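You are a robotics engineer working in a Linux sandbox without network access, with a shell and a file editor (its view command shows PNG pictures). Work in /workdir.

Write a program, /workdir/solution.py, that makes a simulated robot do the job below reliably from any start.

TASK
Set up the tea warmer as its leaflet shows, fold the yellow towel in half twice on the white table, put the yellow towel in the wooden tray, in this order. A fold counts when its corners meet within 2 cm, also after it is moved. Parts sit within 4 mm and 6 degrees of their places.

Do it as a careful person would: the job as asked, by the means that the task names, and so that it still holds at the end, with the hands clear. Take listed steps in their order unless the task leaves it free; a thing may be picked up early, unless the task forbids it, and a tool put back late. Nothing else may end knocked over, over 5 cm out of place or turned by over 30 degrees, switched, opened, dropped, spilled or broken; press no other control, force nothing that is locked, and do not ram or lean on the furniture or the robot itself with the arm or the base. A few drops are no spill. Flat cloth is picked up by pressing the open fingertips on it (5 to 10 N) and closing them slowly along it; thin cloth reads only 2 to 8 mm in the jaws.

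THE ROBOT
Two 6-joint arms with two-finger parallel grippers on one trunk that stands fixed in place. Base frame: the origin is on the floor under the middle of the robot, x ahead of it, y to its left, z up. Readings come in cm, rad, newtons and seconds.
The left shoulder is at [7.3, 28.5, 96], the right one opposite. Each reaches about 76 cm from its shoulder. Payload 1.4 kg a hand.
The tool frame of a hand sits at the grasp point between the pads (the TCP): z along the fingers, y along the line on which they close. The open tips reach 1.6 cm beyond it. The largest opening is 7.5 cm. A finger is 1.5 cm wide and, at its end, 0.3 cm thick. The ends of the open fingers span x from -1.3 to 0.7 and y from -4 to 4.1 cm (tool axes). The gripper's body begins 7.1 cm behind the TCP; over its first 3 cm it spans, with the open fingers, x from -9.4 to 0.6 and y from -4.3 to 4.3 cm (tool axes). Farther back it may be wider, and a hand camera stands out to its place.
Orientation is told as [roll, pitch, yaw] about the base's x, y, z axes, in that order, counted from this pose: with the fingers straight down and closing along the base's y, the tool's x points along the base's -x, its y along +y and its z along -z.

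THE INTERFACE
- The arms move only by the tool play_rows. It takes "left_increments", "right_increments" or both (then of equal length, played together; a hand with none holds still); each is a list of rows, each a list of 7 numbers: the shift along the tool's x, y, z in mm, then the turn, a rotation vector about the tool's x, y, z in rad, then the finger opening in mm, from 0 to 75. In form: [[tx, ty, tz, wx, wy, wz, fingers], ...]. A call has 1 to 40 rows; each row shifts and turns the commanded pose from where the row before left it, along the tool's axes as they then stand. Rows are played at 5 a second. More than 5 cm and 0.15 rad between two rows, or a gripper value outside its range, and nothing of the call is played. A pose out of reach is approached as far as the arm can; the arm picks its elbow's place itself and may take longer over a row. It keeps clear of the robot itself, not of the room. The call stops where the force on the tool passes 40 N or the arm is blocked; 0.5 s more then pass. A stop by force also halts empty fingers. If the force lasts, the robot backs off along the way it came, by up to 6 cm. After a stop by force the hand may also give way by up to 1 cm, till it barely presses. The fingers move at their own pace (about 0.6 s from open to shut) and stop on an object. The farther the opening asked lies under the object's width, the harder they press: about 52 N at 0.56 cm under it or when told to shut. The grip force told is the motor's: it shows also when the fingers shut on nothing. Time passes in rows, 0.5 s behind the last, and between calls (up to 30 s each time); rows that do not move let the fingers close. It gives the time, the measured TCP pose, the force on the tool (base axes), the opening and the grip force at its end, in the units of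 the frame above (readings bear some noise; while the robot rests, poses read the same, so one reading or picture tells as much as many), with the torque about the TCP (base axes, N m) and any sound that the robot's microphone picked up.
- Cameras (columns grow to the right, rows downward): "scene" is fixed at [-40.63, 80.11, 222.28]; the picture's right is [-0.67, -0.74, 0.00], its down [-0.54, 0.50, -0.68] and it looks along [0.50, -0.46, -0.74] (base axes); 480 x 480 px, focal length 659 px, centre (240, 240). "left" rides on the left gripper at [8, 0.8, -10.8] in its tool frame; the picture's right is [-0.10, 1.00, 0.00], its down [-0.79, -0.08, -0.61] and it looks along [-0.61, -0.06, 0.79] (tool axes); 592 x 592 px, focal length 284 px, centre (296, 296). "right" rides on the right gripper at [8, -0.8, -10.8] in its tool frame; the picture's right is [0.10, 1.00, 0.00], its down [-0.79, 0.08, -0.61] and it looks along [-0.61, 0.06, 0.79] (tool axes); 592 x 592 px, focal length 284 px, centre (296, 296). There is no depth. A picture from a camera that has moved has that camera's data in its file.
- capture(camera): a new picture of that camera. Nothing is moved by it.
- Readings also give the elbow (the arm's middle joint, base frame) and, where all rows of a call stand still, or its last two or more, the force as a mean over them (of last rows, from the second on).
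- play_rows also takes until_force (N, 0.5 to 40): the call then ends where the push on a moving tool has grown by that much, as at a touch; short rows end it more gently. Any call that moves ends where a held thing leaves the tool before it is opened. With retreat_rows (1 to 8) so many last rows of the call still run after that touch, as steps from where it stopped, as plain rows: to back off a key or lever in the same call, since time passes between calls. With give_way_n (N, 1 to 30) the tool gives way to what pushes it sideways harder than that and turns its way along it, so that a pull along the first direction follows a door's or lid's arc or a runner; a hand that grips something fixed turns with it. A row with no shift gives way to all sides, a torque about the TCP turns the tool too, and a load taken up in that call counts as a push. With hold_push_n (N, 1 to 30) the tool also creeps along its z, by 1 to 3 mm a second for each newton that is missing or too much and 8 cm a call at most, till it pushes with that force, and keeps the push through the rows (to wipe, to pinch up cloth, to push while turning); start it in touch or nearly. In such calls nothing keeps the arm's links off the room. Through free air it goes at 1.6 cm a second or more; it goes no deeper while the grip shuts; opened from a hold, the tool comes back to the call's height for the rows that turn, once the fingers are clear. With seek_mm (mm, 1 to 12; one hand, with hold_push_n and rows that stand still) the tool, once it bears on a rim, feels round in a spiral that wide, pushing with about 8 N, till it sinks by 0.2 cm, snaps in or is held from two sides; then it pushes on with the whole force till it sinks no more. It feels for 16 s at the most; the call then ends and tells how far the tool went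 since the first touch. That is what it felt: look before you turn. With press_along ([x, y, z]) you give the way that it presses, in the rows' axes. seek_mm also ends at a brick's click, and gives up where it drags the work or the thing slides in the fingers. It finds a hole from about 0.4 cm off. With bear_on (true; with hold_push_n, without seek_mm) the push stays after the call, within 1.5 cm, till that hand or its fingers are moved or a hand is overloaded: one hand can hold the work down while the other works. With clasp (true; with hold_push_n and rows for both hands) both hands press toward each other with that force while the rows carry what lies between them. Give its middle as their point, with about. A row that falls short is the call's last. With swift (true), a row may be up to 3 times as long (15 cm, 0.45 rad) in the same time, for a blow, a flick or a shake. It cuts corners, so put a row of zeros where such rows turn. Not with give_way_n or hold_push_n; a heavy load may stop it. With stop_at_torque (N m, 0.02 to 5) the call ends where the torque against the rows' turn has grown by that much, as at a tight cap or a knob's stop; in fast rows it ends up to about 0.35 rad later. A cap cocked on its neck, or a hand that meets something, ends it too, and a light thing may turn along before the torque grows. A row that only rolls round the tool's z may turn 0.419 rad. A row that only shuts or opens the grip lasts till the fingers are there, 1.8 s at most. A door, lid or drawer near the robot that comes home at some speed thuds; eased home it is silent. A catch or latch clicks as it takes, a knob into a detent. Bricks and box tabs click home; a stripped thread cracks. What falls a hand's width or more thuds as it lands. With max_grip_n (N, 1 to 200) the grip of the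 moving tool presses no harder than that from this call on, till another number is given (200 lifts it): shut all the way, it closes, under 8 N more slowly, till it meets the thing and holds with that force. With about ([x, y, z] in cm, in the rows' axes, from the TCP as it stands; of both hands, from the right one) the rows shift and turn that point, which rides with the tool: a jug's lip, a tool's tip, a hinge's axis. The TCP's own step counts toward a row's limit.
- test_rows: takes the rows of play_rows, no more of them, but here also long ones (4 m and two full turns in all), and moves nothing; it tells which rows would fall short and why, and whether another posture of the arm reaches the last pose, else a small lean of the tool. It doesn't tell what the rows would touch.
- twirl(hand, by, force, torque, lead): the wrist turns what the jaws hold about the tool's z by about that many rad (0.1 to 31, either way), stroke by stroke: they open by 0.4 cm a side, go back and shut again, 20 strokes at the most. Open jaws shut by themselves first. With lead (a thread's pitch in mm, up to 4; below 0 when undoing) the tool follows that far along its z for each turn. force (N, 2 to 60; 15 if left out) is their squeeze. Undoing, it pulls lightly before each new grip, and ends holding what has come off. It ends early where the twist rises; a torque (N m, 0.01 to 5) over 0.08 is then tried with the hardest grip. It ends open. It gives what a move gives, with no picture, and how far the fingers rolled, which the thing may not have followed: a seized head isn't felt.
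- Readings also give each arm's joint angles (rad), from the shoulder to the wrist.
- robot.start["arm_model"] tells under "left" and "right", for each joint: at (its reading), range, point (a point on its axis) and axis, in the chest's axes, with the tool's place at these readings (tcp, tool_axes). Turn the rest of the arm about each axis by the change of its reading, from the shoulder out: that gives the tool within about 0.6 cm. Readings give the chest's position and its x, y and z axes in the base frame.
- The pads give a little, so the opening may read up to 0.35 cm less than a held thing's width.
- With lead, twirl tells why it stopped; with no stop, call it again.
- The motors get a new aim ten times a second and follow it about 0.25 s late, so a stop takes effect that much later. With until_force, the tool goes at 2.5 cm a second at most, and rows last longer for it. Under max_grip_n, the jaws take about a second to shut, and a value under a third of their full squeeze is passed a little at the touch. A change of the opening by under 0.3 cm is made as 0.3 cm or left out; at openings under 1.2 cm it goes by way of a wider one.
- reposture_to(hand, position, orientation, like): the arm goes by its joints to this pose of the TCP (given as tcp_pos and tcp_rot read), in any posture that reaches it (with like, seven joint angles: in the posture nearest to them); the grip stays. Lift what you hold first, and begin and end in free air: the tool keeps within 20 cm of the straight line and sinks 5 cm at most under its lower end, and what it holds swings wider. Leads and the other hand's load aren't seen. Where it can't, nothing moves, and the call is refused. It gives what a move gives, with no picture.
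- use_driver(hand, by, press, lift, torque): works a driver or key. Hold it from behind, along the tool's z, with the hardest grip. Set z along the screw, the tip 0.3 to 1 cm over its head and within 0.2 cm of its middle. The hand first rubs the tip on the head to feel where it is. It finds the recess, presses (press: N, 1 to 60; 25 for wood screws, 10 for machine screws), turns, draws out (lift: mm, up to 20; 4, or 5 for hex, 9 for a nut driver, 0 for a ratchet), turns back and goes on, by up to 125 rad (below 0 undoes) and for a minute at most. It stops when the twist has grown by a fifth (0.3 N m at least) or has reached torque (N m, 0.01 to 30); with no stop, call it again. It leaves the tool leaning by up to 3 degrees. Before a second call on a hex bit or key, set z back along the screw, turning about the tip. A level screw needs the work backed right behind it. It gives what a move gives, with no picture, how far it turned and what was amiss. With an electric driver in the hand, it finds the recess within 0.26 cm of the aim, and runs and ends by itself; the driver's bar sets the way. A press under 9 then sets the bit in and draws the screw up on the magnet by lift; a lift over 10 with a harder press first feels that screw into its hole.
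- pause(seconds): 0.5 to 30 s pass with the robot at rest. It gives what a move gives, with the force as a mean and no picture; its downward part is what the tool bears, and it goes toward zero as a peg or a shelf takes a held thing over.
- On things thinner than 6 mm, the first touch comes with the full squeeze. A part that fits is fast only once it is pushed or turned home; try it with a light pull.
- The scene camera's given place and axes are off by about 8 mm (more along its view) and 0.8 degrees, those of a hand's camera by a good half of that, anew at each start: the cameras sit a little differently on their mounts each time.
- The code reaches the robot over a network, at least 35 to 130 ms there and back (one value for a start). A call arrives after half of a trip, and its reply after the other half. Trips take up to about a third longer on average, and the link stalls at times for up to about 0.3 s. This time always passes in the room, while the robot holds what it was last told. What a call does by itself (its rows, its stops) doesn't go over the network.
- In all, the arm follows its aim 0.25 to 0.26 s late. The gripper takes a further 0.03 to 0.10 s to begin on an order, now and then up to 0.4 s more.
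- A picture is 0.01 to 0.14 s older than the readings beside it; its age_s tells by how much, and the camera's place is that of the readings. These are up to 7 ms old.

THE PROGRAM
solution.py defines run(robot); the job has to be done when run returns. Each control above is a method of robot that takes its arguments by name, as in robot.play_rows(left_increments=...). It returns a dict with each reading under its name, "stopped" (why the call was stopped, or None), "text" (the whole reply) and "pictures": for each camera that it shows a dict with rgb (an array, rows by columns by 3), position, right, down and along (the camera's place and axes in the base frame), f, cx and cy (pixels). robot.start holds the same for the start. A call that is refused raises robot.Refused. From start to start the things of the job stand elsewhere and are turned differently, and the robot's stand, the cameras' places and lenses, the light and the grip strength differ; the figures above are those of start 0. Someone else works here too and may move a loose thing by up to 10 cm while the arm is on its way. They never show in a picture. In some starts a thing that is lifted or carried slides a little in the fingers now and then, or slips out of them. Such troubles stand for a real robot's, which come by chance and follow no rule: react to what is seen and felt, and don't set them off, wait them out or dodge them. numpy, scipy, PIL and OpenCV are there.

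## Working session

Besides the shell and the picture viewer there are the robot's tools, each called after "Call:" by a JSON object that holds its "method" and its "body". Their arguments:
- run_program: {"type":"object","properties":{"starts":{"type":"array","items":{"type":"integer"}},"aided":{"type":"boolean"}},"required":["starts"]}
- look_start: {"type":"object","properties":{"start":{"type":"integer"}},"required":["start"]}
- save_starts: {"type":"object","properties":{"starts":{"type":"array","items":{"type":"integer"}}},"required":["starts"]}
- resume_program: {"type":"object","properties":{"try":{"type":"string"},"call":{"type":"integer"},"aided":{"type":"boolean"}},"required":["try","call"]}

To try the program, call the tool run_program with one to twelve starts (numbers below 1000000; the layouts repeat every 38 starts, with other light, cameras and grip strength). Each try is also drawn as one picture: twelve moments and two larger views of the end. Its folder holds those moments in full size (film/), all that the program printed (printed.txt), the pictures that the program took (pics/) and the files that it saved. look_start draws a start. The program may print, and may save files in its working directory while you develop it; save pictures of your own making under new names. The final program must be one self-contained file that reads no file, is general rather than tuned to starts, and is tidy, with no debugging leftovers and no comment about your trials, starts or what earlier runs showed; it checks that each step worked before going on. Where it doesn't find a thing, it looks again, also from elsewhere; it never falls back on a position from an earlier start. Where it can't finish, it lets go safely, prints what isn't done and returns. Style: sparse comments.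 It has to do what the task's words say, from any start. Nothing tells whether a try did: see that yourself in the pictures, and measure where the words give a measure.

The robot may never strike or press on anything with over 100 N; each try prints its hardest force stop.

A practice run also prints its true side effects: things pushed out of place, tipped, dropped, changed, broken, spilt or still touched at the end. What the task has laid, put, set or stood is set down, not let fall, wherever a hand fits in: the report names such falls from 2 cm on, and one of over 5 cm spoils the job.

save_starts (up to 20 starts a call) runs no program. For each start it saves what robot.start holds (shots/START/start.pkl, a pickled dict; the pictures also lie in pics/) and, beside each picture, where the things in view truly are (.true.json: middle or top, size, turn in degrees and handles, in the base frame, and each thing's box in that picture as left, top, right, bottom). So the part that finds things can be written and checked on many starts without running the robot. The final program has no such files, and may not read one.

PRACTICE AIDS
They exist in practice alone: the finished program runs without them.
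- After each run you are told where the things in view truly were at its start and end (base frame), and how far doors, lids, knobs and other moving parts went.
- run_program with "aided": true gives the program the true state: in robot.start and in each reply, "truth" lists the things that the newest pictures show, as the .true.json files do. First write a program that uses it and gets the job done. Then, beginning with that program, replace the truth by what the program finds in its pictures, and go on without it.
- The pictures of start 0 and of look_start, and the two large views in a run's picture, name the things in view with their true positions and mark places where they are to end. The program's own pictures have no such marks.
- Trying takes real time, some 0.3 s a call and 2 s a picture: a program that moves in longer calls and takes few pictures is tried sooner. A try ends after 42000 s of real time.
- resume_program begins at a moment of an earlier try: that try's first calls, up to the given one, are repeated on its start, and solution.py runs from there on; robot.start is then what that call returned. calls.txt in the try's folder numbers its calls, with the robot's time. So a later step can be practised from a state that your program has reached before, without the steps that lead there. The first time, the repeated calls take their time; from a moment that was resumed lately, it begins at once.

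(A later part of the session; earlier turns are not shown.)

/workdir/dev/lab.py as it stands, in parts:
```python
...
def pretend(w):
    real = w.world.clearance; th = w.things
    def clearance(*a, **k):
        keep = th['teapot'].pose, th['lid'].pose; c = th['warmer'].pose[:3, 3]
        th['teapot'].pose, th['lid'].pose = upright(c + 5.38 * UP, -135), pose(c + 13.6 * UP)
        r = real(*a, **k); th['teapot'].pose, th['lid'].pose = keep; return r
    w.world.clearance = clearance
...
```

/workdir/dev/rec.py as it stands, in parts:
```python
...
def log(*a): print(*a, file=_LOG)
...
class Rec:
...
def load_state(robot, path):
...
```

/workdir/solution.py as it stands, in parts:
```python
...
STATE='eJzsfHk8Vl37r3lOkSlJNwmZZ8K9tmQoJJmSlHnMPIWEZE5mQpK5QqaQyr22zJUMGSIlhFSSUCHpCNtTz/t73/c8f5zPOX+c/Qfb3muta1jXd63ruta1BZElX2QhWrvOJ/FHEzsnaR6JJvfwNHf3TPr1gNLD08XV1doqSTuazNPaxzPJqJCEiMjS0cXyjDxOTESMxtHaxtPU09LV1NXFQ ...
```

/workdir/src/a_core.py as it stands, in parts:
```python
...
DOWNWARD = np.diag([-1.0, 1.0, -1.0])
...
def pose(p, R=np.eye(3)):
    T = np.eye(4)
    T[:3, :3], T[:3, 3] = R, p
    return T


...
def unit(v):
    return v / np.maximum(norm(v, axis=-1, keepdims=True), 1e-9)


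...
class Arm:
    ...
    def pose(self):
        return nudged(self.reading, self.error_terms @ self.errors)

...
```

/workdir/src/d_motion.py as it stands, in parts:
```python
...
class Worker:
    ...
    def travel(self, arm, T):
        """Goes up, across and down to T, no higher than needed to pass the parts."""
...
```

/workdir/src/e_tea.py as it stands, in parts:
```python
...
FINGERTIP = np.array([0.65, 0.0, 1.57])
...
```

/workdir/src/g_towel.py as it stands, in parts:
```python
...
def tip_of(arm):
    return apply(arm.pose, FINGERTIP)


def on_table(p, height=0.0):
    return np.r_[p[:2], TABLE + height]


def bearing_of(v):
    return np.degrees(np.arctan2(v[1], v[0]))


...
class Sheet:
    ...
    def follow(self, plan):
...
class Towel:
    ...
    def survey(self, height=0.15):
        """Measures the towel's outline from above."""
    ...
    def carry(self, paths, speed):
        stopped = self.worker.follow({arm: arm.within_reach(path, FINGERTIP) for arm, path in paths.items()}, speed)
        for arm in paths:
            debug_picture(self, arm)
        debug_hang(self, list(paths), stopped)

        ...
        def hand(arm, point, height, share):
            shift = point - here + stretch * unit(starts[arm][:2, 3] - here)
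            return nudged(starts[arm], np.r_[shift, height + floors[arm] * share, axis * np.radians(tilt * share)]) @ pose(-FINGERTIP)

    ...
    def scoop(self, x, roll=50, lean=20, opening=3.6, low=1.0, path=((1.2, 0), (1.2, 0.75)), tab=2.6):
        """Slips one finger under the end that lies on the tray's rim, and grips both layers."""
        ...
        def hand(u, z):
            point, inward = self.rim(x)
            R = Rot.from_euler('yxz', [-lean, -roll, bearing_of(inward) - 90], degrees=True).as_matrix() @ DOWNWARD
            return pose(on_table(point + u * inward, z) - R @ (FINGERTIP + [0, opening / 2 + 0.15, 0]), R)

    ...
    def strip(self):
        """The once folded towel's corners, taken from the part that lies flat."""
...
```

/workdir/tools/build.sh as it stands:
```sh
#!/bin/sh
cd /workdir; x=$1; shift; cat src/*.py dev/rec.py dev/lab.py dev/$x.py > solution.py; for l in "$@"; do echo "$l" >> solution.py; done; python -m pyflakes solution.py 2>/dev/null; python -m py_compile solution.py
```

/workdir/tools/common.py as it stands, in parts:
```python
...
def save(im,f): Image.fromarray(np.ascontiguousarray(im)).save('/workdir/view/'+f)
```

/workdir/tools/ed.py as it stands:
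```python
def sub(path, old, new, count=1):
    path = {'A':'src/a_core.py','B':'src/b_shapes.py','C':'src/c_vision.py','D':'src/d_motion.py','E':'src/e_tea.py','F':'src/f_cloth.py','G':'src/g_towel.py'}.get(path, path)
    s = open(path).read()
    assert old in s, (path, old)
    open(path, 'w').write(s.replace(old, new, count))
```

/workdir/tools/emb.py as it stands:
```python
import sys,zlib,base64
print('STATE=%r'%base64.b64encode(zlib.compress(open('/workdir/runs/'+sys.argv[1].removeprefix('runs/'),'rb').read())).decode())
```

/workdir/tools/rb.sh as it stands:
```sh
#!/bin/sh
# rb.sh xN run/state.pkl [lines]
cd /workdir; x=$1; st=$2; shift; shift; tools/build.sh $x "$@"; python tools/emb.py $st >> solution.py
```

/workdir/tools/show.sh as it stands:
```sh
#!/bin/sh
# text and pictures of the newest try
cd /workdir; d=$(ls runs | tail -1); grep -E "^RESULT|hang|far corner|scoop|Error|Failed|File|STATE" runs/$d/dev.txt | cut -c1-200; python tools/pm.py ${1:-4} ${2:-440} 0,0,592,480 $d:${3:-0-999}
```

Call:
{"method": "resume_program", "body": {"try": "045_start2", "call": 77, "aided": true}}

```text
start 2: the program ran to its end; ended at 195 s after 32 calls; force stops 0; side effects: none; picture: runs/047_start2/film.png
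truly, at the start (base frame, cm): green tea warmer middle [54.0, -24.5, 76.5], turned -45.0 degrees; tealight middle [42.3, -26.7, 74.8], turned -85.0 degrees; cross grate middle [37.0, -39.5, 74.6], turned -41.0 degrees; green teapot middle [51.7, -51.4, 78.4], turned -172.0 degrees; ginger piece middle [34.2, -28.8, 74.8], turned -87.0 degrees; steel infuser middle [51.6, -36.6, 77.0], turned -94.0 degrees; blooming tea ball middle [39.9, -19.5, 76.0], turned -99.0 degrees; green teapot lid middle [35.8, -56.7, 75.9], turned -76.0 degrees; yellow towel middle [51.5, 2.9, 74.1], its own corners [[35.4, 21.2, 74.2], [36.6, -15.0, 74.3], [66.7, -14.9, 74.1], [65.5, 21.4, 74.1]], 100% lying open; white table top [56.5, -8.0, 74.0], turned -90.0 degrees; towel tray top [52.9, 33.0, 74.5], turned -1.0 degrees; little dish middle [39.9, -19.5, 74.6], turned -99.0 degrees; gingerbread roof middle [31.5, -80.5, 75.2], turned 0.0 degrees; lower tree half middle [45.5, -76.1, 78.7], turned -90.0 degrees; gingerbread fence middle [40.5, -80.5, 76.9], turned -90.0 degrees; wooden tray middle [52.9, 33.0, 75.2], turned -1.0 degrees
truly, at the end (base frame, cm): green tea warmer middle [54.0, -24.5, 76.5], turned -45.0 degrees; tealight middle [42.3, -26.7, 74.8], turned -85.0 degrees; cross grate middle [37.0, -39.5, 74.6], turned -41.0 degrees; green teapot middle [51.7, -51.4, 78.4], turned -172.0 degrees; ginger piece middle [34.2, -28.8, 74.8], turned -87.0 degrees; steel infuser middle [51.6, -36.6, 77.0], turned -94.0 degrees; blooming tea ball middle [39.9, -19.5, 76.0], turned -99.0 degrees; green teapot lid middle [35.8, -56.7, 75.9], turned -76.0 degrees; yellow towel middle [43.3, 7.8, 74.7], its own corners [[49.7, -1.5, 74.9], [50.7, 0.0, 74.1], [50.7, -0.9, 74.2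], [50.5, -0.3, 74.7]], 26% lying open; white table top [56.5, -8.0, 74.0], turned -90.0 degrees; towel tray top [52.9, 33.0, 74.5], turned -1.0 degrees; little dish middle [39.9, -19.5, 74.6], turned -99.0 degrees; wooden tray middle [52.9, 33.0, 75.2], turned -1.0 degrees
```

```bash
cd /workdir && tools/show.sh 4 400 84-999
```

```text
RESULT variant (None, {})
RESULT strip [ 36.8  23.4  37.1 -11.1  52.2 -11.   52.   22.9] [49.6 25.7 51.3 -8.4 51.4 -9.4 50.2 24.9]
RESULT plan2 [ 4.5 10.  25.  20. ]
   scoop [0.18 0.02 0.19] [ 0.9  1.1 -0.9]
   scoop [0.11 0.03 0.02] [ 0.2  0.2 -0.4]
RESULT scooped 0.24 [4.5 2.5 0.8 5.2 0.6 1.3]
   hang 96 [44.8 33.   6.5] [0.24]  [  4.3   2.8   6.8   5.8 -32.2   0.1   5.8 -33.1   0.2   5.    1.8   6.1]
   hang 98 [45.  22.   8.9] [0.24]  [  4.6   1.4  11.    5.6 -21.2   0.1   5.6 -22.1   0.2   5.2  -0.1  10.1]
   hang 100 [45.2 14.9  9. ] [0.24]  [  4.8   1.6  11.3   5.4 -14.1   0.1   5.4 -15.    0.2   5.4   1.4   9.9]
   far corner [37.01 -1.11] None [50.6  0.8 74.1 50.6 -0.1 74.2]
   far corner [52.14 -1.  ] [51.44 -0.6 ] [50.6  0.8 74.1 50.6 -0.1 74.2]
   hang 103 [44.6  1.6  1.7] [0.24]  [ 5.  -1.1  3.6  6.  -1.2  0.1  6.1 -2.1  0.1  5.6 -1.1  1.9]
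RESULT landed [0.1 0.2 1.5] 0.24 [ 5.3 -0.9  3.5  6.3 -0.7  0.1  6.4 -1.7  0.2  5.9 -0.8  1.9]
   hang 107 [44.3 -3.5  5.3] [3.05]  [5.4 2.  0.9 6.4 3.5 0.1 6.4 2.6 0.2 6.2 3.2 0.7]
RESULT fold2 # 109 0-3 [-0.8 -1.2  0.2] 1-2 [ 0.   0.9 -0.1] 0-1 [-1.  -1.5  0.8] 3-2 [-0.2  0.6  0.5] max 2.0 top 77.7 open 0.26
STATE state2.pkl call 109
```

View /workdir/view/m.png

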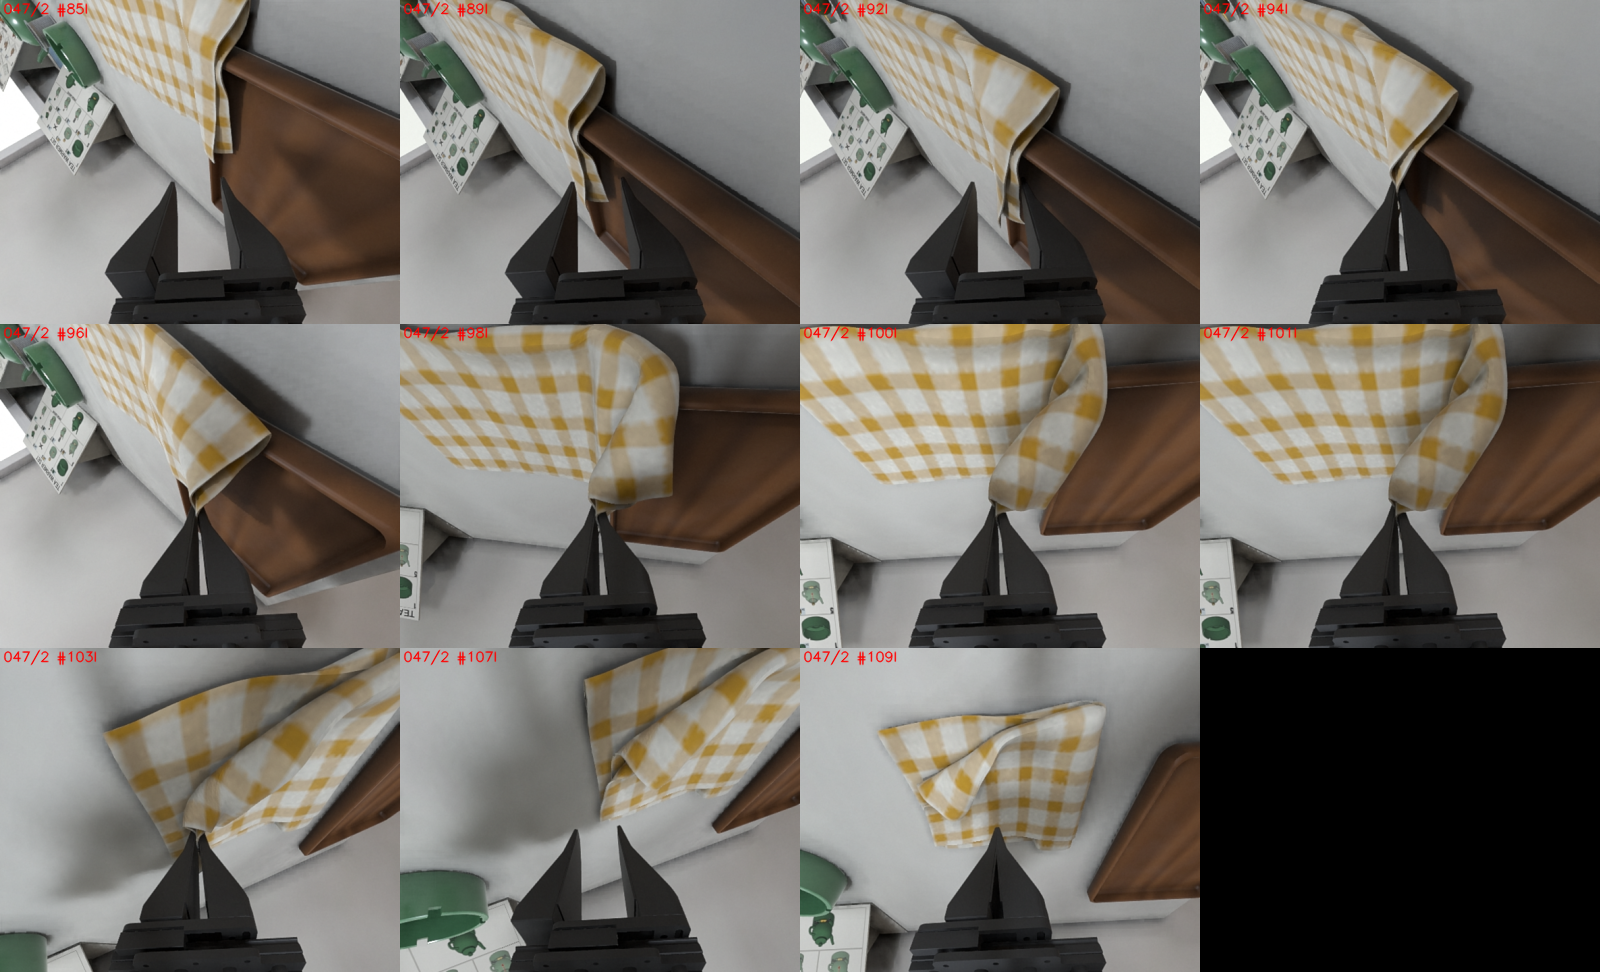

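```bash
cd /workdir && ls runs/047_start2/*.jpg; grep -E "TOWEL|travel" runs/047_start2/dev.txt | cut -c1-200; python - <<'EOF'
from PIL import Image
import glob
f=sorted(glob.glob('/workdir/runs/047_start2/plan_*.jpg'))
a=Image.open(f[2]).crop((200,130,560,340)).resize((1080,630))
p=sorted(glob.glob('/workdir/runs/047_start2/pics/*.png'))
b=Image.open(p[2]).crop((0,0,592,420))
m=Image.new('RGB',(1672,630)); m.paste(a,(0,0)); m.paste(b,(1080,0)); m.save('/workdir/view/m.png')
EOF
```

```text
runs/047_start2/ov_079.jpg
runs/047_start2/ov_081.jpg
runs/047_start2/ov_083.jpg
runs/047_start2/ov_085.jpg
runs/047_start2/ov_101.jpg
runs/047_start2/ov_109.jpg
runs/047_start2/plan_079.jpg
runs/047_start2/plan_081.jpg
runs/047_start2/plan_083.jpg
runs/047_start2/plan_101.jpg
runs/047_start2/plan_109.jpg
   travel left [39.41  7.58 90.09] 0 height 90.3 miss [0.2  0.17 0.11]
   travel left [37.68  9.27 93.53] -15 height 93.5 miss [ 0.07 -0.04  0.16]
   travel left [39.61  5.73 90.09] 15 height 93.3 miss [ 0.02  0.09 -0.31]
TOWEL rough mine [ 37.1  26.3  36.3 -11.1  52.  -11.4  52.7  26. ] true [49.6 25.7 75.2 51.3 -8.4 74.1 51.4 -9.4 74.2 50.2 24.9 77.5] top 77.5 open 0.52
   travel left [45.08 29.78 83.58] -2 height 90.5 miss [-0.03  0.13 -0.36]
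   travel left [43.29  7.44 83.23] 0 height 83.2 miss [0.16 0.4  0.25]
TOWEL survey mine [37.3 16.1 36.5 -1.8 51.1 -1.9 53.5 15.7] true [49.7 -1.5 74.9 50.7  0.  74.1 50.7 -0.9 74.2 50.5 -0.3 74.7] top 77.7 open 0.26
```

View /workdir/view/m.png

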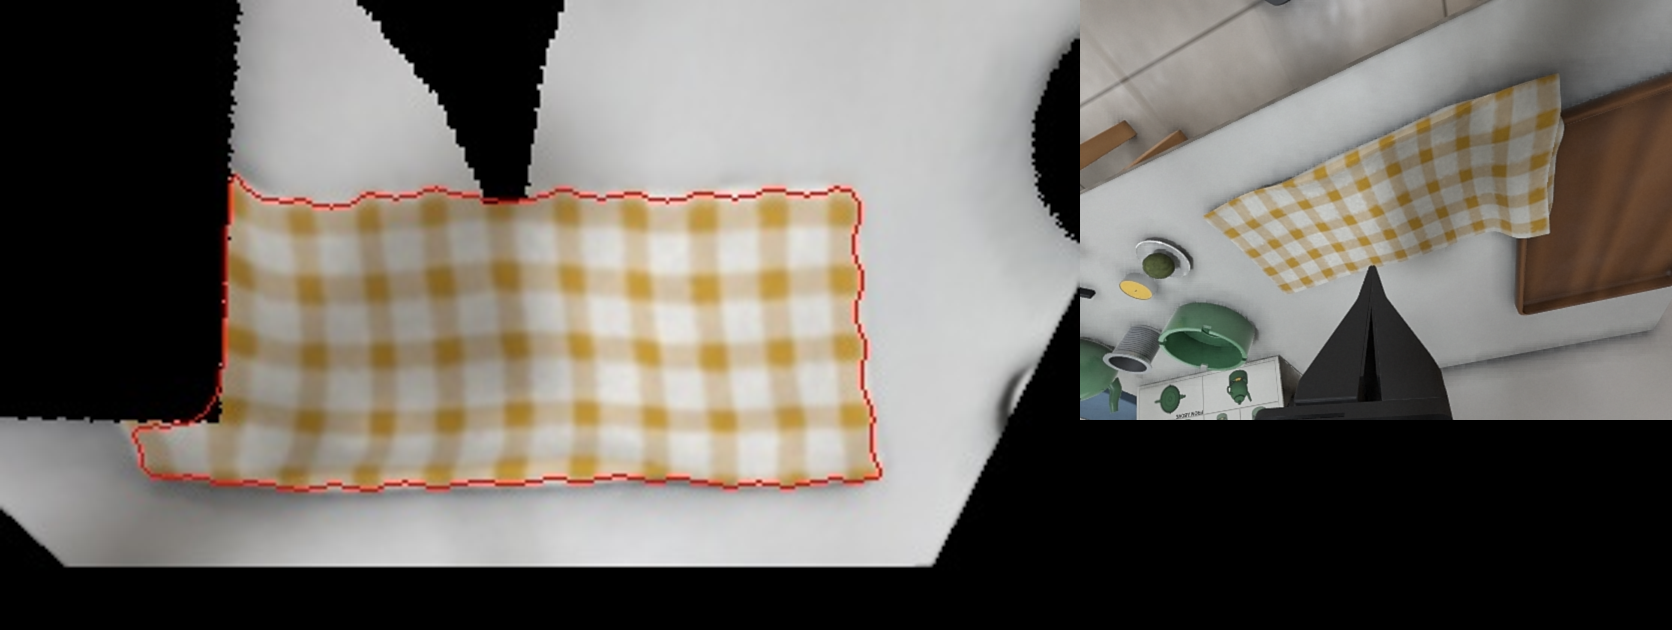

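```bash
cd /workdir && python - <<'EOF'
import sys; sys.path.insert(0,'tools')
from ed import sub
sub('G',"""        self.carry({arm: [hand(start, 6, lean, -50), hand(start - forward * pull, 6.5, lean, -50)]}, 1.2)
        start, C = start - forward * pull, C - forward * pull
        self.carry({arm: [hand(start + forward * 4, h, lean, -30), hand(start + forward * 11, h, lean, -10)]}, 1.5)
        self.carry({arm: [hand(start + forward * 18, h, lean, 0)]}, 1.5)
""","""        self.carry({arm: [hand(start, 4.5, lean, -30), hand(start, 5, lean, rolls[0]), hand(start - forward * pull, 5.5, lean, rolls[0])]}, 1.5)
        start, C = start - forward * pull, C - forward * pull
        self.carry({arm: [hand(start + forward * 4, h - 1, lean, rolls[1])]}, 1.5)
        self.carry({arm: [hand(start + forward * 11, h, lean, rolls[2])]}, 1.5)
        self.carry({arm: [hand(start + forward * 18, h, lean, rolls[3])]}, 1.5)
""")
sub('G',"most=10, **scoop","most=10, rolls=(20, 20, 10, 0), **scoop")
sub('G',"for yaw in (0, -20, 20):\n            self.worker.travel(arm, self.worker.overview","for yaw in (0, -20, 20)[:tries]:\n            self.worker.travel(arm, self.worker.overview")
sub('G',"def survey(self, height=0.15):","def survey(self, height=0.15, tries=3):")
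sub('G',"plan = self.survey(0.4)\n","plan = self.survey(0.4, 1)\n")
EOF
tools/rb.sh x13 045_start2/state1.pkl "V=(None,dict(hold=8))"
```

```text
(no output)
```

Call:
{"method": "resume_program", "body": {"try": "045_start2", "call": 77, "aided": true}}

```text
start 2: the program ran to its end; ended at 180 s after 31 calls; force stops 0; side effects: none; picture: runs/048_start2/film.png
truly, at the start (base frame, cm): green tea warmer middle [54.0, -24.5, 76.5], turned -45.0 degrees; tealight middle [42.3, -26.7, 74.8], turned -85.0 degrees; cross grate middle [37.0, -39.5, 74.6], turned -41.0 degrees; green teapot middle [51.7, -51.4, 78.4], turned -172.0 degrees; ginger piece middle [34.2, -28.8, 74.8], turned -87.0 degrees; steel infuser middle [51.6, -36.6, 77.0], turned -94.0 degrees; blooming tea ball middle [39.9, -19.5, 76.0], turned -99.0 degrees; green teapot lid middle [35.8, -56.7, 75.9], turned -76.0 degrees; yellow towel middle [51.5, 2.9, 74.1], its own corners [[35.4, 21.2, 74.2], [36.6, -15.0, 74.3], [66.7, -14.9, 74.1], [65.5, 21.4, 74.1]], 100% lying open; white table top [56.5, -8.0, 74.0], turned -90.0 degrees; towel tray top [52.9, 33.0, 74.5], turned -1.0 degrees; little dish middle [39.9, -19.5, 74.6], turned -99.0 degrees; gingerbread roof middle [31.5, -80.5, 75.2], turned 0.0 degrees; lower tree half middle [45.5, -76.1, 78.7], turned -90.0 degrees; gingerbread fence middle [40.5, -80.5, 76.9], turned -90.0 degrees; wooden tray middle [52.9, 33.0, 75.2], turned -1.0 degrees
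truly, at the end (base frame, cm): green tea warmer middle [54.0, -24.5, 76.5], turned -45.0 degrees; tealight middle [42.3, -26.7, 74.8], turned -85.0 degrees; cross grate middle [37.0, -39.5, 74.6], turned -41.0 degrees; green teapot middle [51.7, -51.4, 78.4], turned -172.0 degrees; ginger piece middle [34.2, -28.8, 74.8], turned -87.0 degrees; steel infuser middle [51.6, -36.6, 77.0], turned -94.0 degrees; blooming tea ball middle [39.9, -19.5, 76.0], turned -99.0 degrees; green teapot lid middle [35.8, -56.7, 75.9], turned -76.0 degrees; yellow towel middle [42.5, 8.7, 74.6], its own corners [[48.7, -1.3, 74.5], [49.8, 1.5, 74.1], [49.9, 0.6, 74.1], [44.4, 3.3, 74.4]], 27% lying open; white table top [56.5, -8.0, 74.0], turned -90.0 degrees; towel tray top [52.9, 33.0, 74.5], turned -1.0 degrees; wooden tray middle [52.9, 33.0, 75.2], turned -1.0 degrees; little dish middle [39.9, -19.5, 74.6], turned -99.0 degrees
```

```bash
cd /workdir && tools/show.sh 4 400 89-999
```

```text
RESULT variant (None, {'hold': 8})
RESULT strip [ 37.   23.4  37.  -11.1  52.2 -11.1  52.2  22.9] [49.6 25.7 51.3 -8.4 51.4 -9.4 50.2 24.9]
RESULT plan2 [ 4.5 10.  25.  20. ]
   scoop [0.1  0.07 0.31] [ 0.6  0.3 -1. ]
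   scoop [ 0.01 -0.07  0.06] [ 1.6  0.3 -0.6]
RESULT scooped 0.24 [5.3 2.7 0.5 6.  0.8 1.4]
   hang 93 [44.4 32.8  5.6] [0.24]  [  5.3  -0.2   7.9   5.4 -31.    0.1   5.5 -31.9   0.2   5.9  -0.2   6.7]
   hang 95 [44.1 29.5  7.7] [0.24]  [  5.4  -0.5   9.8   5.8 -27.7   0.1   5.8 -28.6   0.2   6.   -0.5   8.6]
   hang 97 [43.9 22.6  9.1] [0.24]  [  5.4  -1.   11.    6.  -20.8   0.1   6.  -21.7   0.2   1.5  -3.4   5.2]
   hang 99 [44.2 14.9  9.1] [0.24]  [  5.7   0.1  11.2   5.7 -13.1   0.1   5.7 -14.    0.2   1.2  -2.6   4.8]
   far corner [37.05 -1.1 ] None [49.9  1.8 74.1 49.9  0.9 74.2]
   far corner [52.2 -1.1] [50.64  0.26] [49.9  1.8 74.1 49.9  0.9 74.2]
   hang 102 [42.9  1.1  1.8] [0.24]  [ 5.5 -2.1  3.2  6.9  0.4  0.1  7.  -0.5  0.1  1.5  2.2  0.3]
RESULT landed [ 0.3 -0.1  1.6] 0.24 [ 5.6 -2.4  3.2  7.1  0.2  0.1  7.2 -0.7  0.2  1.7  2.   0.3]
   hang 106 [42.6 -3.1  6. ] [3.05]  [6.1 1.8 0.5 7.2 4.6 0.1 7.3 3.7 0.1 1.8 6.4 0.4]
RESULT fold2 # 108 0-3 [ 4.3 -4.6  0.1] 1-2 [-0.1  0.9  0. ] 0-1 [-1.1 -2.8  0.4] 3-2 [-5.5  2.7  0.3] max 6.3 top 76.7 open 0.27
STATE state2.pkl call 108
```

View /workdir/view/m.png

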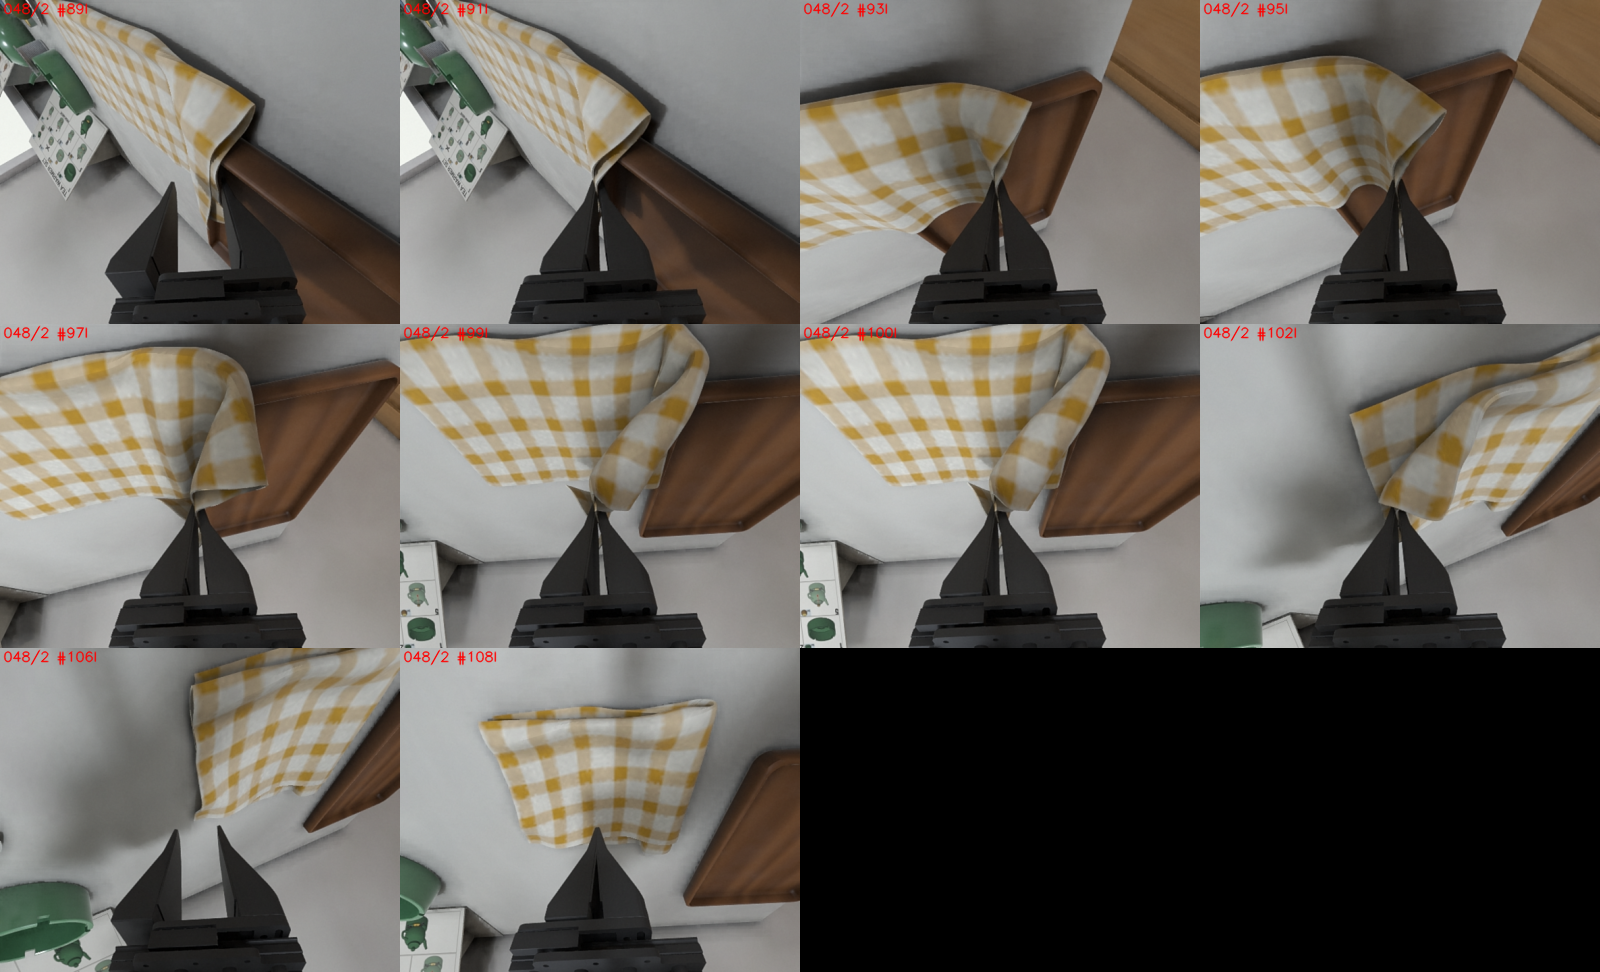

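```bash
cd /workdir && cat > dev/x16.py <<'EOF'
def run(robot):
    robot = Rec(robot)
    try:
        w = load_state(robot, STATE); pretend(w); t = Towel(w); t.corners = w.corners; t.brink = w.keep[0]; arm = w.left
        C = t.strip(); lean = LEAN
        start, goal = (C[a] + HOLD * unit(C[b] - C[a]) for a, b in ((3, 0), (2, 1))); forward = unit(goal - start); yaw = bearing_of(forward) + 90
        t.scoop(start[0], lean=lean); start = tip_of(arm)[:2]
        def hand(s, z, roll, lead=0):
            R = Rot.from_euler('yxz', [-lean, roll, yaw + lead], degrees=True).as_matrix() @ DOWNWARD
            return pose(on_table(start + forward * s, z) - R @ FINGERTIP, R)
        for path in PATHS:
            log('RESULT', path)
            w.follow({arm: [hand(0, 6, -40), hand(-6, 6, -50)]}, 2)
            for part in path: t.carry({arm: [hand(*p) for p in part]}, 1.5)
            w.follow({arm: [hand(14, 12, 0), hand(4, 12, -30)]}, 2.5)
    except Exception:
        log(traceback.format_exc()); print(traceback.format_exc()[-100:])
EOF
tools/rb.sh x16 045_start2/state1.pkl "LEAN=20;HOLD=8.5" "PATHS=[
[[(-6,5,-10,20),(-2,5.5,-10,20)],[(4,6,-10,20)],[(12,7,-10,10)],[(20,6,0,0)]],
[[(-6,5,-10,0),(-2,5.5,-10,0)],[(4,6,-10,0)],[(12,7,-10,0)],[(20,6,0,0)]],
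[[(-6,6,-10,25),(-2,8,-10,25)],[(4,9,-10,25)],[(12,9,-10,15)],[(20,6,0,0)]],
[[(-6,6,-10,0),(-2,8,-10,0)],[(4,9,-10,0)],[(12,9,-10,0)],[(20,6,0,0)]]]"
```

```text
(no output)
```

Call:
{"method": "resume_program", "body": {"try": "045_start2", "call": 77, "aided": true}}

```text
start 2: the program ran to its end; ended at 212 s after 54 calls; force stops 0; side effects: honey towel is still touched; picture: runs/049_start2/film.png
truly, at the start (base frame, cm): green tea warmer middle [54.0, -24.5, 76.5], turned -45.0 degrees; tealight middle [42.3, -26.7, 74.8], turned -85.0 degrees; cross grate middle [37.0, -39.5, 74.6], turned -41.0 degrees; green teapot middle [51.7, -51.4, 78.4], turned -172.0 degrees; ginger piece middle [34.2, -28.8, 74.8], turned -87.0 degrees; steel infuser middle [51.6, -36.6, 77.0], turned -94.0 degrees; blooming tea ball middle [39.9, -19.5, 76.0], turned -99.0 degrees; green teapot lid middle [35.8, -56.7, 75.9], turned -76.0 degrees; yellow towel middle [51.5, 2.9, 74.1], its own corners [[35.4, 21.2, 74.2], [36.6, -15.0, 74.3], [66.7, -14.9, 74.1], [65.5, 21.4, 74.1]], 100% lying open; white table top [56.5, -8.0, 74.0], turned -90.0 degrees; towel tray top [52.9, 33.0, 74.5], turned -1.0 degrees; little dish middle [39.9, -19.5, 74.6], turned -99.0 degrees; gingerbread roof middle [31.5, -80.5, 75.2], turned 0.0 degrees; lower tree half middle [45.5, -76.1, 78.7], turned -90.0 degrees; gingerbread fence middle [40.5, -80.5, 76.9], turned -90.0 degrees; wooden tray middle [52.9, 33.0, 75.2], turned -1.0 degrees
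truly, at the end (base frame, cm): green tea warmer middle [54.0, -24.5, 76.5], turned -45.0 degrees; tealight middle [42.3, -26.7, 74.8], turned -85.0 degrees; cross grate middle [37.0, -39.5, 74.6], turned -41.0 degrees; green teapot middle [51.7, -51.4, 78.4], turned -172.0 degrees; ginger piece middle [34.2, -28.8, 74.8], turned -87.0 degrees; steel infuser middle [51.6, -36.6, 77.0], turned -94.0 degrees; blooming tea ball middle [39.9, -19.5, 76.0], turned -99.0 degrees; green teapot lid middle [35.8, -56.7, 75.9], turned -76.0 degrees; yellow towel middle [43.3, 12.1, 76.8], its own corners [[47.3, 24.5, 85.8], [50.5, -2.1, 74.1], [50.5, -3.0, 74.2], [50.2, 20.8, 86.5]], 37% lying open; white table top [56.5, -8.0, 74.0], turned -90.0 degrees; wooden tray middle [52.9, 33.0, 75.2], turned -1.0 degrees; little dish middle [39.9, -19.5, 74.6], turned -99.0 degrees
```

```bash
cd /workdir && tools/show.sh 4 360 92-999
```

```text
RESULT strip [ 37.   23.4  37.  -11.1  52.2 -11.1  52.2  22.9] [49.6 25.7 51.3 -8.4 51.4 -9.4 50.2 24.9]
   scoop [0.08 0.15 0.25] [ 0.5  0.2 -0.9]
   scoop [0.01 0.08 0.11] [ 1.3  0.5 -0.3]
RESULT scooped 0.24 [5.7 2.7 0.3 6.4 0.8 1.4]
RESULT [[(-6, 5, -10, 20), (-2, 5.5, -10, 20)], [(4, 6, -10, 20)], [(12, 7, -10, 10)], [(20, 6, 0, 0)]]
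   hang 94 [43.7 25.3  5.4] [0.24]  [  4.7   4.4   7.1   6.8 -27.4   0.1   6.8 -28.3   0.2   5.5   4.1   5.9]
   hang 96 [44.1 19.2  6.3] [0.24]  [  5.5   1.5   8.7   6.4 -21.3   0.1   6.4 -22.2   0.2   6.3   1.2   7.3]
   hang 98 [43.8 11.   6.9] [0.24]  [  5.8   3.1   8.5   6.7 -13.1   0.1   6.7 -14.    0.2   6.7   0.8   7.7]
   hang 100 [43.7  3.1  5.9] [0.24]  [ 6.4  0.7  7.8  6.8 -5.2  0.1  6.8 -6.1  0.2  6.7 -1.2  6.3]
RESULT [[(-6, 5, -10, 0), (-2, 5.5, -10, 0)], [(4, 6, -10, 0)], [(12, 7, -10, 0)], [(20, 6, 0, 0)]]
   hang 104 [43.5 25.2  5.3] [0.24]  [  5.2   3.4   6.9   7.  -27.3   0.1   7.  -28.2   0.2   5.8   3.1   5.8]
   hang 106 [44.  18.8  6.3] [0.24]  [  5.8   0.1   8.7   6.5 -20.9   0.1   6.5 -21.8   0.2   6.2  -0.3   7.8]
   hang 108 [43.7 11.2  6.7] [0.24]  [  6.    2.4   8.3   6.8 -13.3   0.1   6.8 -14.2   0.2   6.   -2.    6.6]
   hang 110 [43.8  3.   6.2] [0.24]  [ 6.5  0.8  8.1  6.7 -5.1  0.1  6.7 -6.   0.2  6.2 -2.1  5.8]
RESULT [[(-6, 6, -10, 25), (-2, 8, -10, 25)], [(4, 9, -10, 25)], [(12, 9, -10, 15)], [(20, 6, 0, 0)]]
   hang 114 [43.8 24.9  7.7] [0.24]  [  4.7   4.4   9.2   6.7 -27.    0.1   6.7 -27.9   0.2   5.6   4.    8.1]
   hang 116 [44.1 19.2  9.3] [0.24]  [  2.8   6.2  10.4   6.4 -21.3   0.1   6.4 -22.2   0.2   3.8   5.8   8.3]
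   hang 118 [43.5 11.2  9. ] [0.24]  [  4.4   5.1  10.1   7.  -13.3   0.1   7.  -14.2   0.2   5.9   4.    9.4]
   hang 120 [43.9  3.   5.7] [0.24]  [ 6.5  1.2  7.6  6.6 -5.1  0.1  6.6 -6.   0.2  5.9 -2.4  4.7]
RESULT [[(-6, 6, -10, 0), (-2, 8, -10, 0)], [(4, 9, -10, 0)], [(12, 9, -10, 0)], [(20, 6, 0, 0)]]
   hang 124 [43.7 24.9  7.8] [0.24]  [  5.    3.6   9.5   6.8 -27.    0.1   6.8 -27.9   0.2   5.7   3.1   8.4]
   hang 126 [44.  19.1  9.3] [0.24]  [  4.2   4.5  10.5   6.5 -21.2   0.1   6.5 -22.1   0.2   5.1   4.    9. ]
   hang 128 [43.7 11.2  8.9] [0.24]  [  5.9   2.8  10.4   6.8 -13.3   0.1   6.8 -14.2   0.2   3.6  -3.7   7. ]
   hang 130 [43.8  3.   5.8] [0.24]  [ 6.5  0.8  7.7  6.7 -5.1  0.1  6.7 -6.   0.2  2.9 -2.3  1.8]
```

View /workdir/view/m.png

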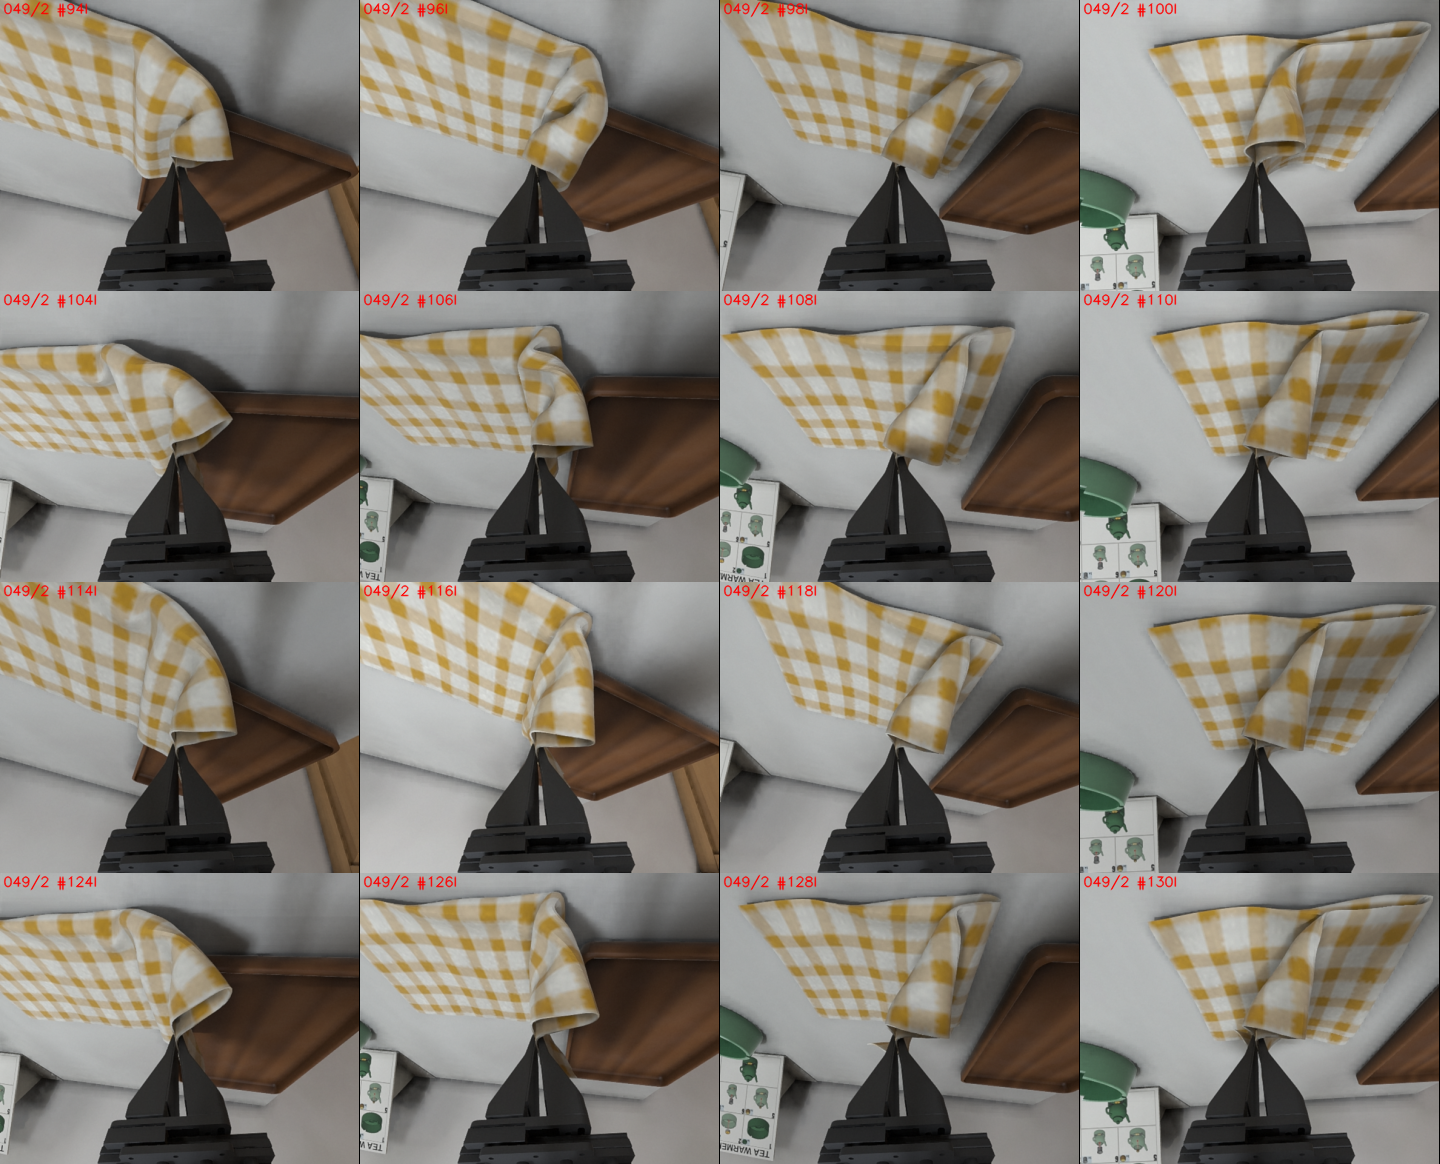

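```bash
cd /workdir && sed -i 's/hand(0, 6, -40), hand(-6, 6, -50)\]/hand(0, 6, -40), hand(-2, 6, -50)]/; s/hand(14, 12, 0), hand(4, 12, -30)/hand(20, 9, -40), hand(14, 12, -40), hand(4, 12, -50)/' dev/x16.py && tools/rb.sh x16 045_start2/state1.pkl "LEAN=20;HOLD=9" "PATHS=[
[[(0,8,-50),(6,10,-50)],[(14,10,-50)],[(22,7,-50)],[(27,2.5,-50)]],
[[(0,8,-30),(6,9,-30)],[(14,8,-40)],[(22,5,-40)],[(27,2.5,-30)]],
[[(0,10,-30),(6,14,-20)],[(14,15,-20)],[(22,10,-40)],[(27,2.5,-40)]],
[[(0,6,-20),(6,7,-20)],[(14,6,-45)],[(22,4,-45)],[(27,2.5,-45)]]]"
```

```text
(no output)
```

Call:
{"method": "resume_program", "body": {"try": "045_start2", "call": 77, "aided": true}}

```text
start 2: the program ran to its end; ended at 210 s after 54 calls; force stops 0; side effects: honey towel is still touched; picture: runs/050_start2/film.png
truly, at the start (base frame, cm): green tea warmer middle [54.0, -24.5, 76.5], turned -45.0 degrees; tealight middle [42.3, -26.7, 74.8], turned -85.0 degrees; cross grate middle [37.0, -39.5, 74.6], turned -41.0 degrees; green teapot middle [51.7, -51.4, 78.4], turned -172.0 degrees; ginger piece middle [34.2, -28.8, 74.8], turned -87.0 degrees; steel infuser middle [51.6, -36.6, 77.0], turned -94.0 degrees; blooming tea ball middle [39.9, -19.5, 76.0], turned -99.0 degrees; green teapot lid middle [35.8, -56.7, 75.9], turned -76.0 degrees; yellow towel middle [51.5, 2.9, 74.1], its own corners [[35.4, 21.2, 74.2], [36.6, -15.0, 74.3], [66.7, -14.9, 74.1], [65.5, 21.4, 74.1]], 100% lying open; white table top [56.5, -8.0, 74.0], turned -90.0 degrees; towel tray top [52.9, 33.0, 74.5], turned -1.0 degrees; little dish middle [39.9, -19.5, 74.6], turned -99.0 degrees; gingerbread roof middle [31.5, -80.5, 75.2], turned 0.0 degrees; lower tree half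 middle [45.5, -76.1, 78.7], turned -90.0 degrees; gingerbread fence middle [40.5, -80.5, 76.9], turned -90.0 degrees; wooden tray middle [52.9, 33.0, 75.2], turned -1.0 degrees
truly, at the end (base frame, cm): green tea warmer middle [54.0, -24.5, 76.5], turned -45.0 degrees; tealight middle [42.3, -26.7, 74.8], turned -85.0 degrees; cross grate middle [37.0, -39.5, 74.6], turned -41.0 degrees; green teapot middle [51.7, -51.4, 78.4], turned -172.0 degrees; ginger piece middle [34.2, -28.8, 74.8], turned -87.0 degrees; steel infuser middle [51.6, -36.6, 77.0], turned -94.0 degrees; blooming tea ball middle [39.9, -19.5, 76.0], turned -99.0 degrees; green teapot lid middle [35.8, -56.7, 75.9], turned -76.0 degrees; yellow towel middle [43.1, 9.0, 76.8], its own corners [[41.6, 23.4, 82.1], [51.1, -5.7, 74.1], [51.1, -6.8, 74.1], [43.1, 22.8, 81.0]], 41% lying open; white table top [56.5, -8.0, 74.0], turned -90.0 degrees; wooden tray middle [52.9, 33.0, 75.2], turned -1.0 degrees; little dish middle [39.9, -19.5, 74.6], turned -99.0 degrees
```

```bash
cd /workdir && tools/show.sh 4 360 92-999
```

```text
RESULT strip [ 36.8  23.4  37.1 -11.1  52.2 -11.   51.9  22.9] [49.6 25.7 51.3 -8.4 51.4 -9.4 50.2 24.9]
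   scoop [0.05 0.09 0.28] [-1.2  1.5  0.8]
   scoop [ 0.03 -0.02  0.18] [ 0.8  0.5 -0.3]
RESULT scooped 0.24 [6.5 2.9 0.1 7.2 1.1 1.4]
RESULT [[(0, 8, -50), (6, 10, -50)], [(14, 10, -50)], [(22, 7, -50)], [(27, 2.5, -50)]]
   hang 94 [42.9 17.5  9.9] [0.24]  [  0.2   4.3   5.8   8.1 -23.8   0.1   8.2 -24.7   0.2   3.2   4.6   5.8]
   hang 96 [42.9  9.1 10.2] [0.24]  [  1.3   4.9   6.1   8.1 -15.4   0.1   8.2 -16.3   0.2   4.3   4.8   6.7]
   hang 98 [43.   0.9  6.9] [0.24]  [ 3.   5.5  3.3  8.  -7.2  0.1  8.1 -8.1  0.2  5.6  4.8  4.2]
   hang 100 [43.1 -3.8  2.6] [0.24]  [ 6.1  4.7  1.2  7.9 -2.5  0.1  7.9 -3.5  0.1  7.5  1.   4.6]
RESULT [[(0, 8, -30), (6, 9, -30)], [(14, 8, -40)], [(22, 5, -40)], [(27, 2.5, -30)]]
   hang 104 [42.6 17.1  8.7] [0.24]  [  2.3   5.2   5.9   8.4 -23.4   0.1   8.4 -24.4   0.1   5.    4.7   6.1]
   hang 106 [43.5  9.4  8.4] [0.24]  [  2.4   5.5   5.3   7.5 -15.7   0.1   7.5 -16.7   0.1   5.3   5.1   6.3]
   hang 108 [42.8  1.   4.7] [0.24]  [ 4.1  5.3  2.   8.2 -7.3  0.1  8.2 -8.3  0.1  6.9  4.   3.8]
   hang 110 [43.1 -4.   2.8] [0.24]  [ 5.9  5.   2.1  7.9 -2.3  0.1  7.9 -3.3  0.1  7.5 -0.2  4.7]
RESULT [[(0, 10, -30), (6, 14, -20)], [(14, 15, -20)], [(22, 10, -40)], [(27, 2.5, -40)]]
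   hang 114 [42.5 17.  13.8] [0.24]  [  0.4   5.8  12.3   8.6 -22.7   0.1   8.7 -23.7   0.1   1.6   5.6  11.1]
   hang 116 [43.3  9.3 15.3] [0.24]  [  0.8   5.9  13.5   7.8 -15.    0.1   7.9 -16.    0.1   3.3   5.9  13. ]
   hang 118 [42.8  1.4  9.9] [0.24]  [ 1.8  5.7  6.6  8.3 -7.1  0.1  8.4 -8.1  0.1  4.6  5.5  7.1]
   hang 120 [43.3 -4.   2.1] [0.24]  [ 6.4  4.6  2.3  7.8 -1.7  0.1  7.9 -2.7  0.1  7.2 -0.2  4.3]
RESULT [[(0, 6, -20), (6, 7, -20)], [(14, 6, -45)], [(22, 4, -45)], [(27, 2.5, -45)]]
   hang 124 [42.7 17.   7. ] [0.24]  [  3.4   5.6   5.5   8.4 -22.7   0.1   8.5 -23.7   0.1   7.3   1.2   8.2]
   hang 126 [43.4  9.5  6.1] [0.24]  [  3.9   5.4   3.4   7.7 -15.2   0.1   7.8 -16.2   0.1   6.1   4.4   4.4]
   hang 128 [42.7  1.1  3.9] [0.24]  [ 5.   5.   1.5  8.4 -6.8  0.1  8.5 -7.8  0.1  7.5  2.7  4.3]
   hang 130 [43.3 -3.8  2.6] [0.24]  [ 6.   4.9  1.4  7.8 -1.9  0.1  7.8 -3.   0.1  7.3  0.3  4.7]
```

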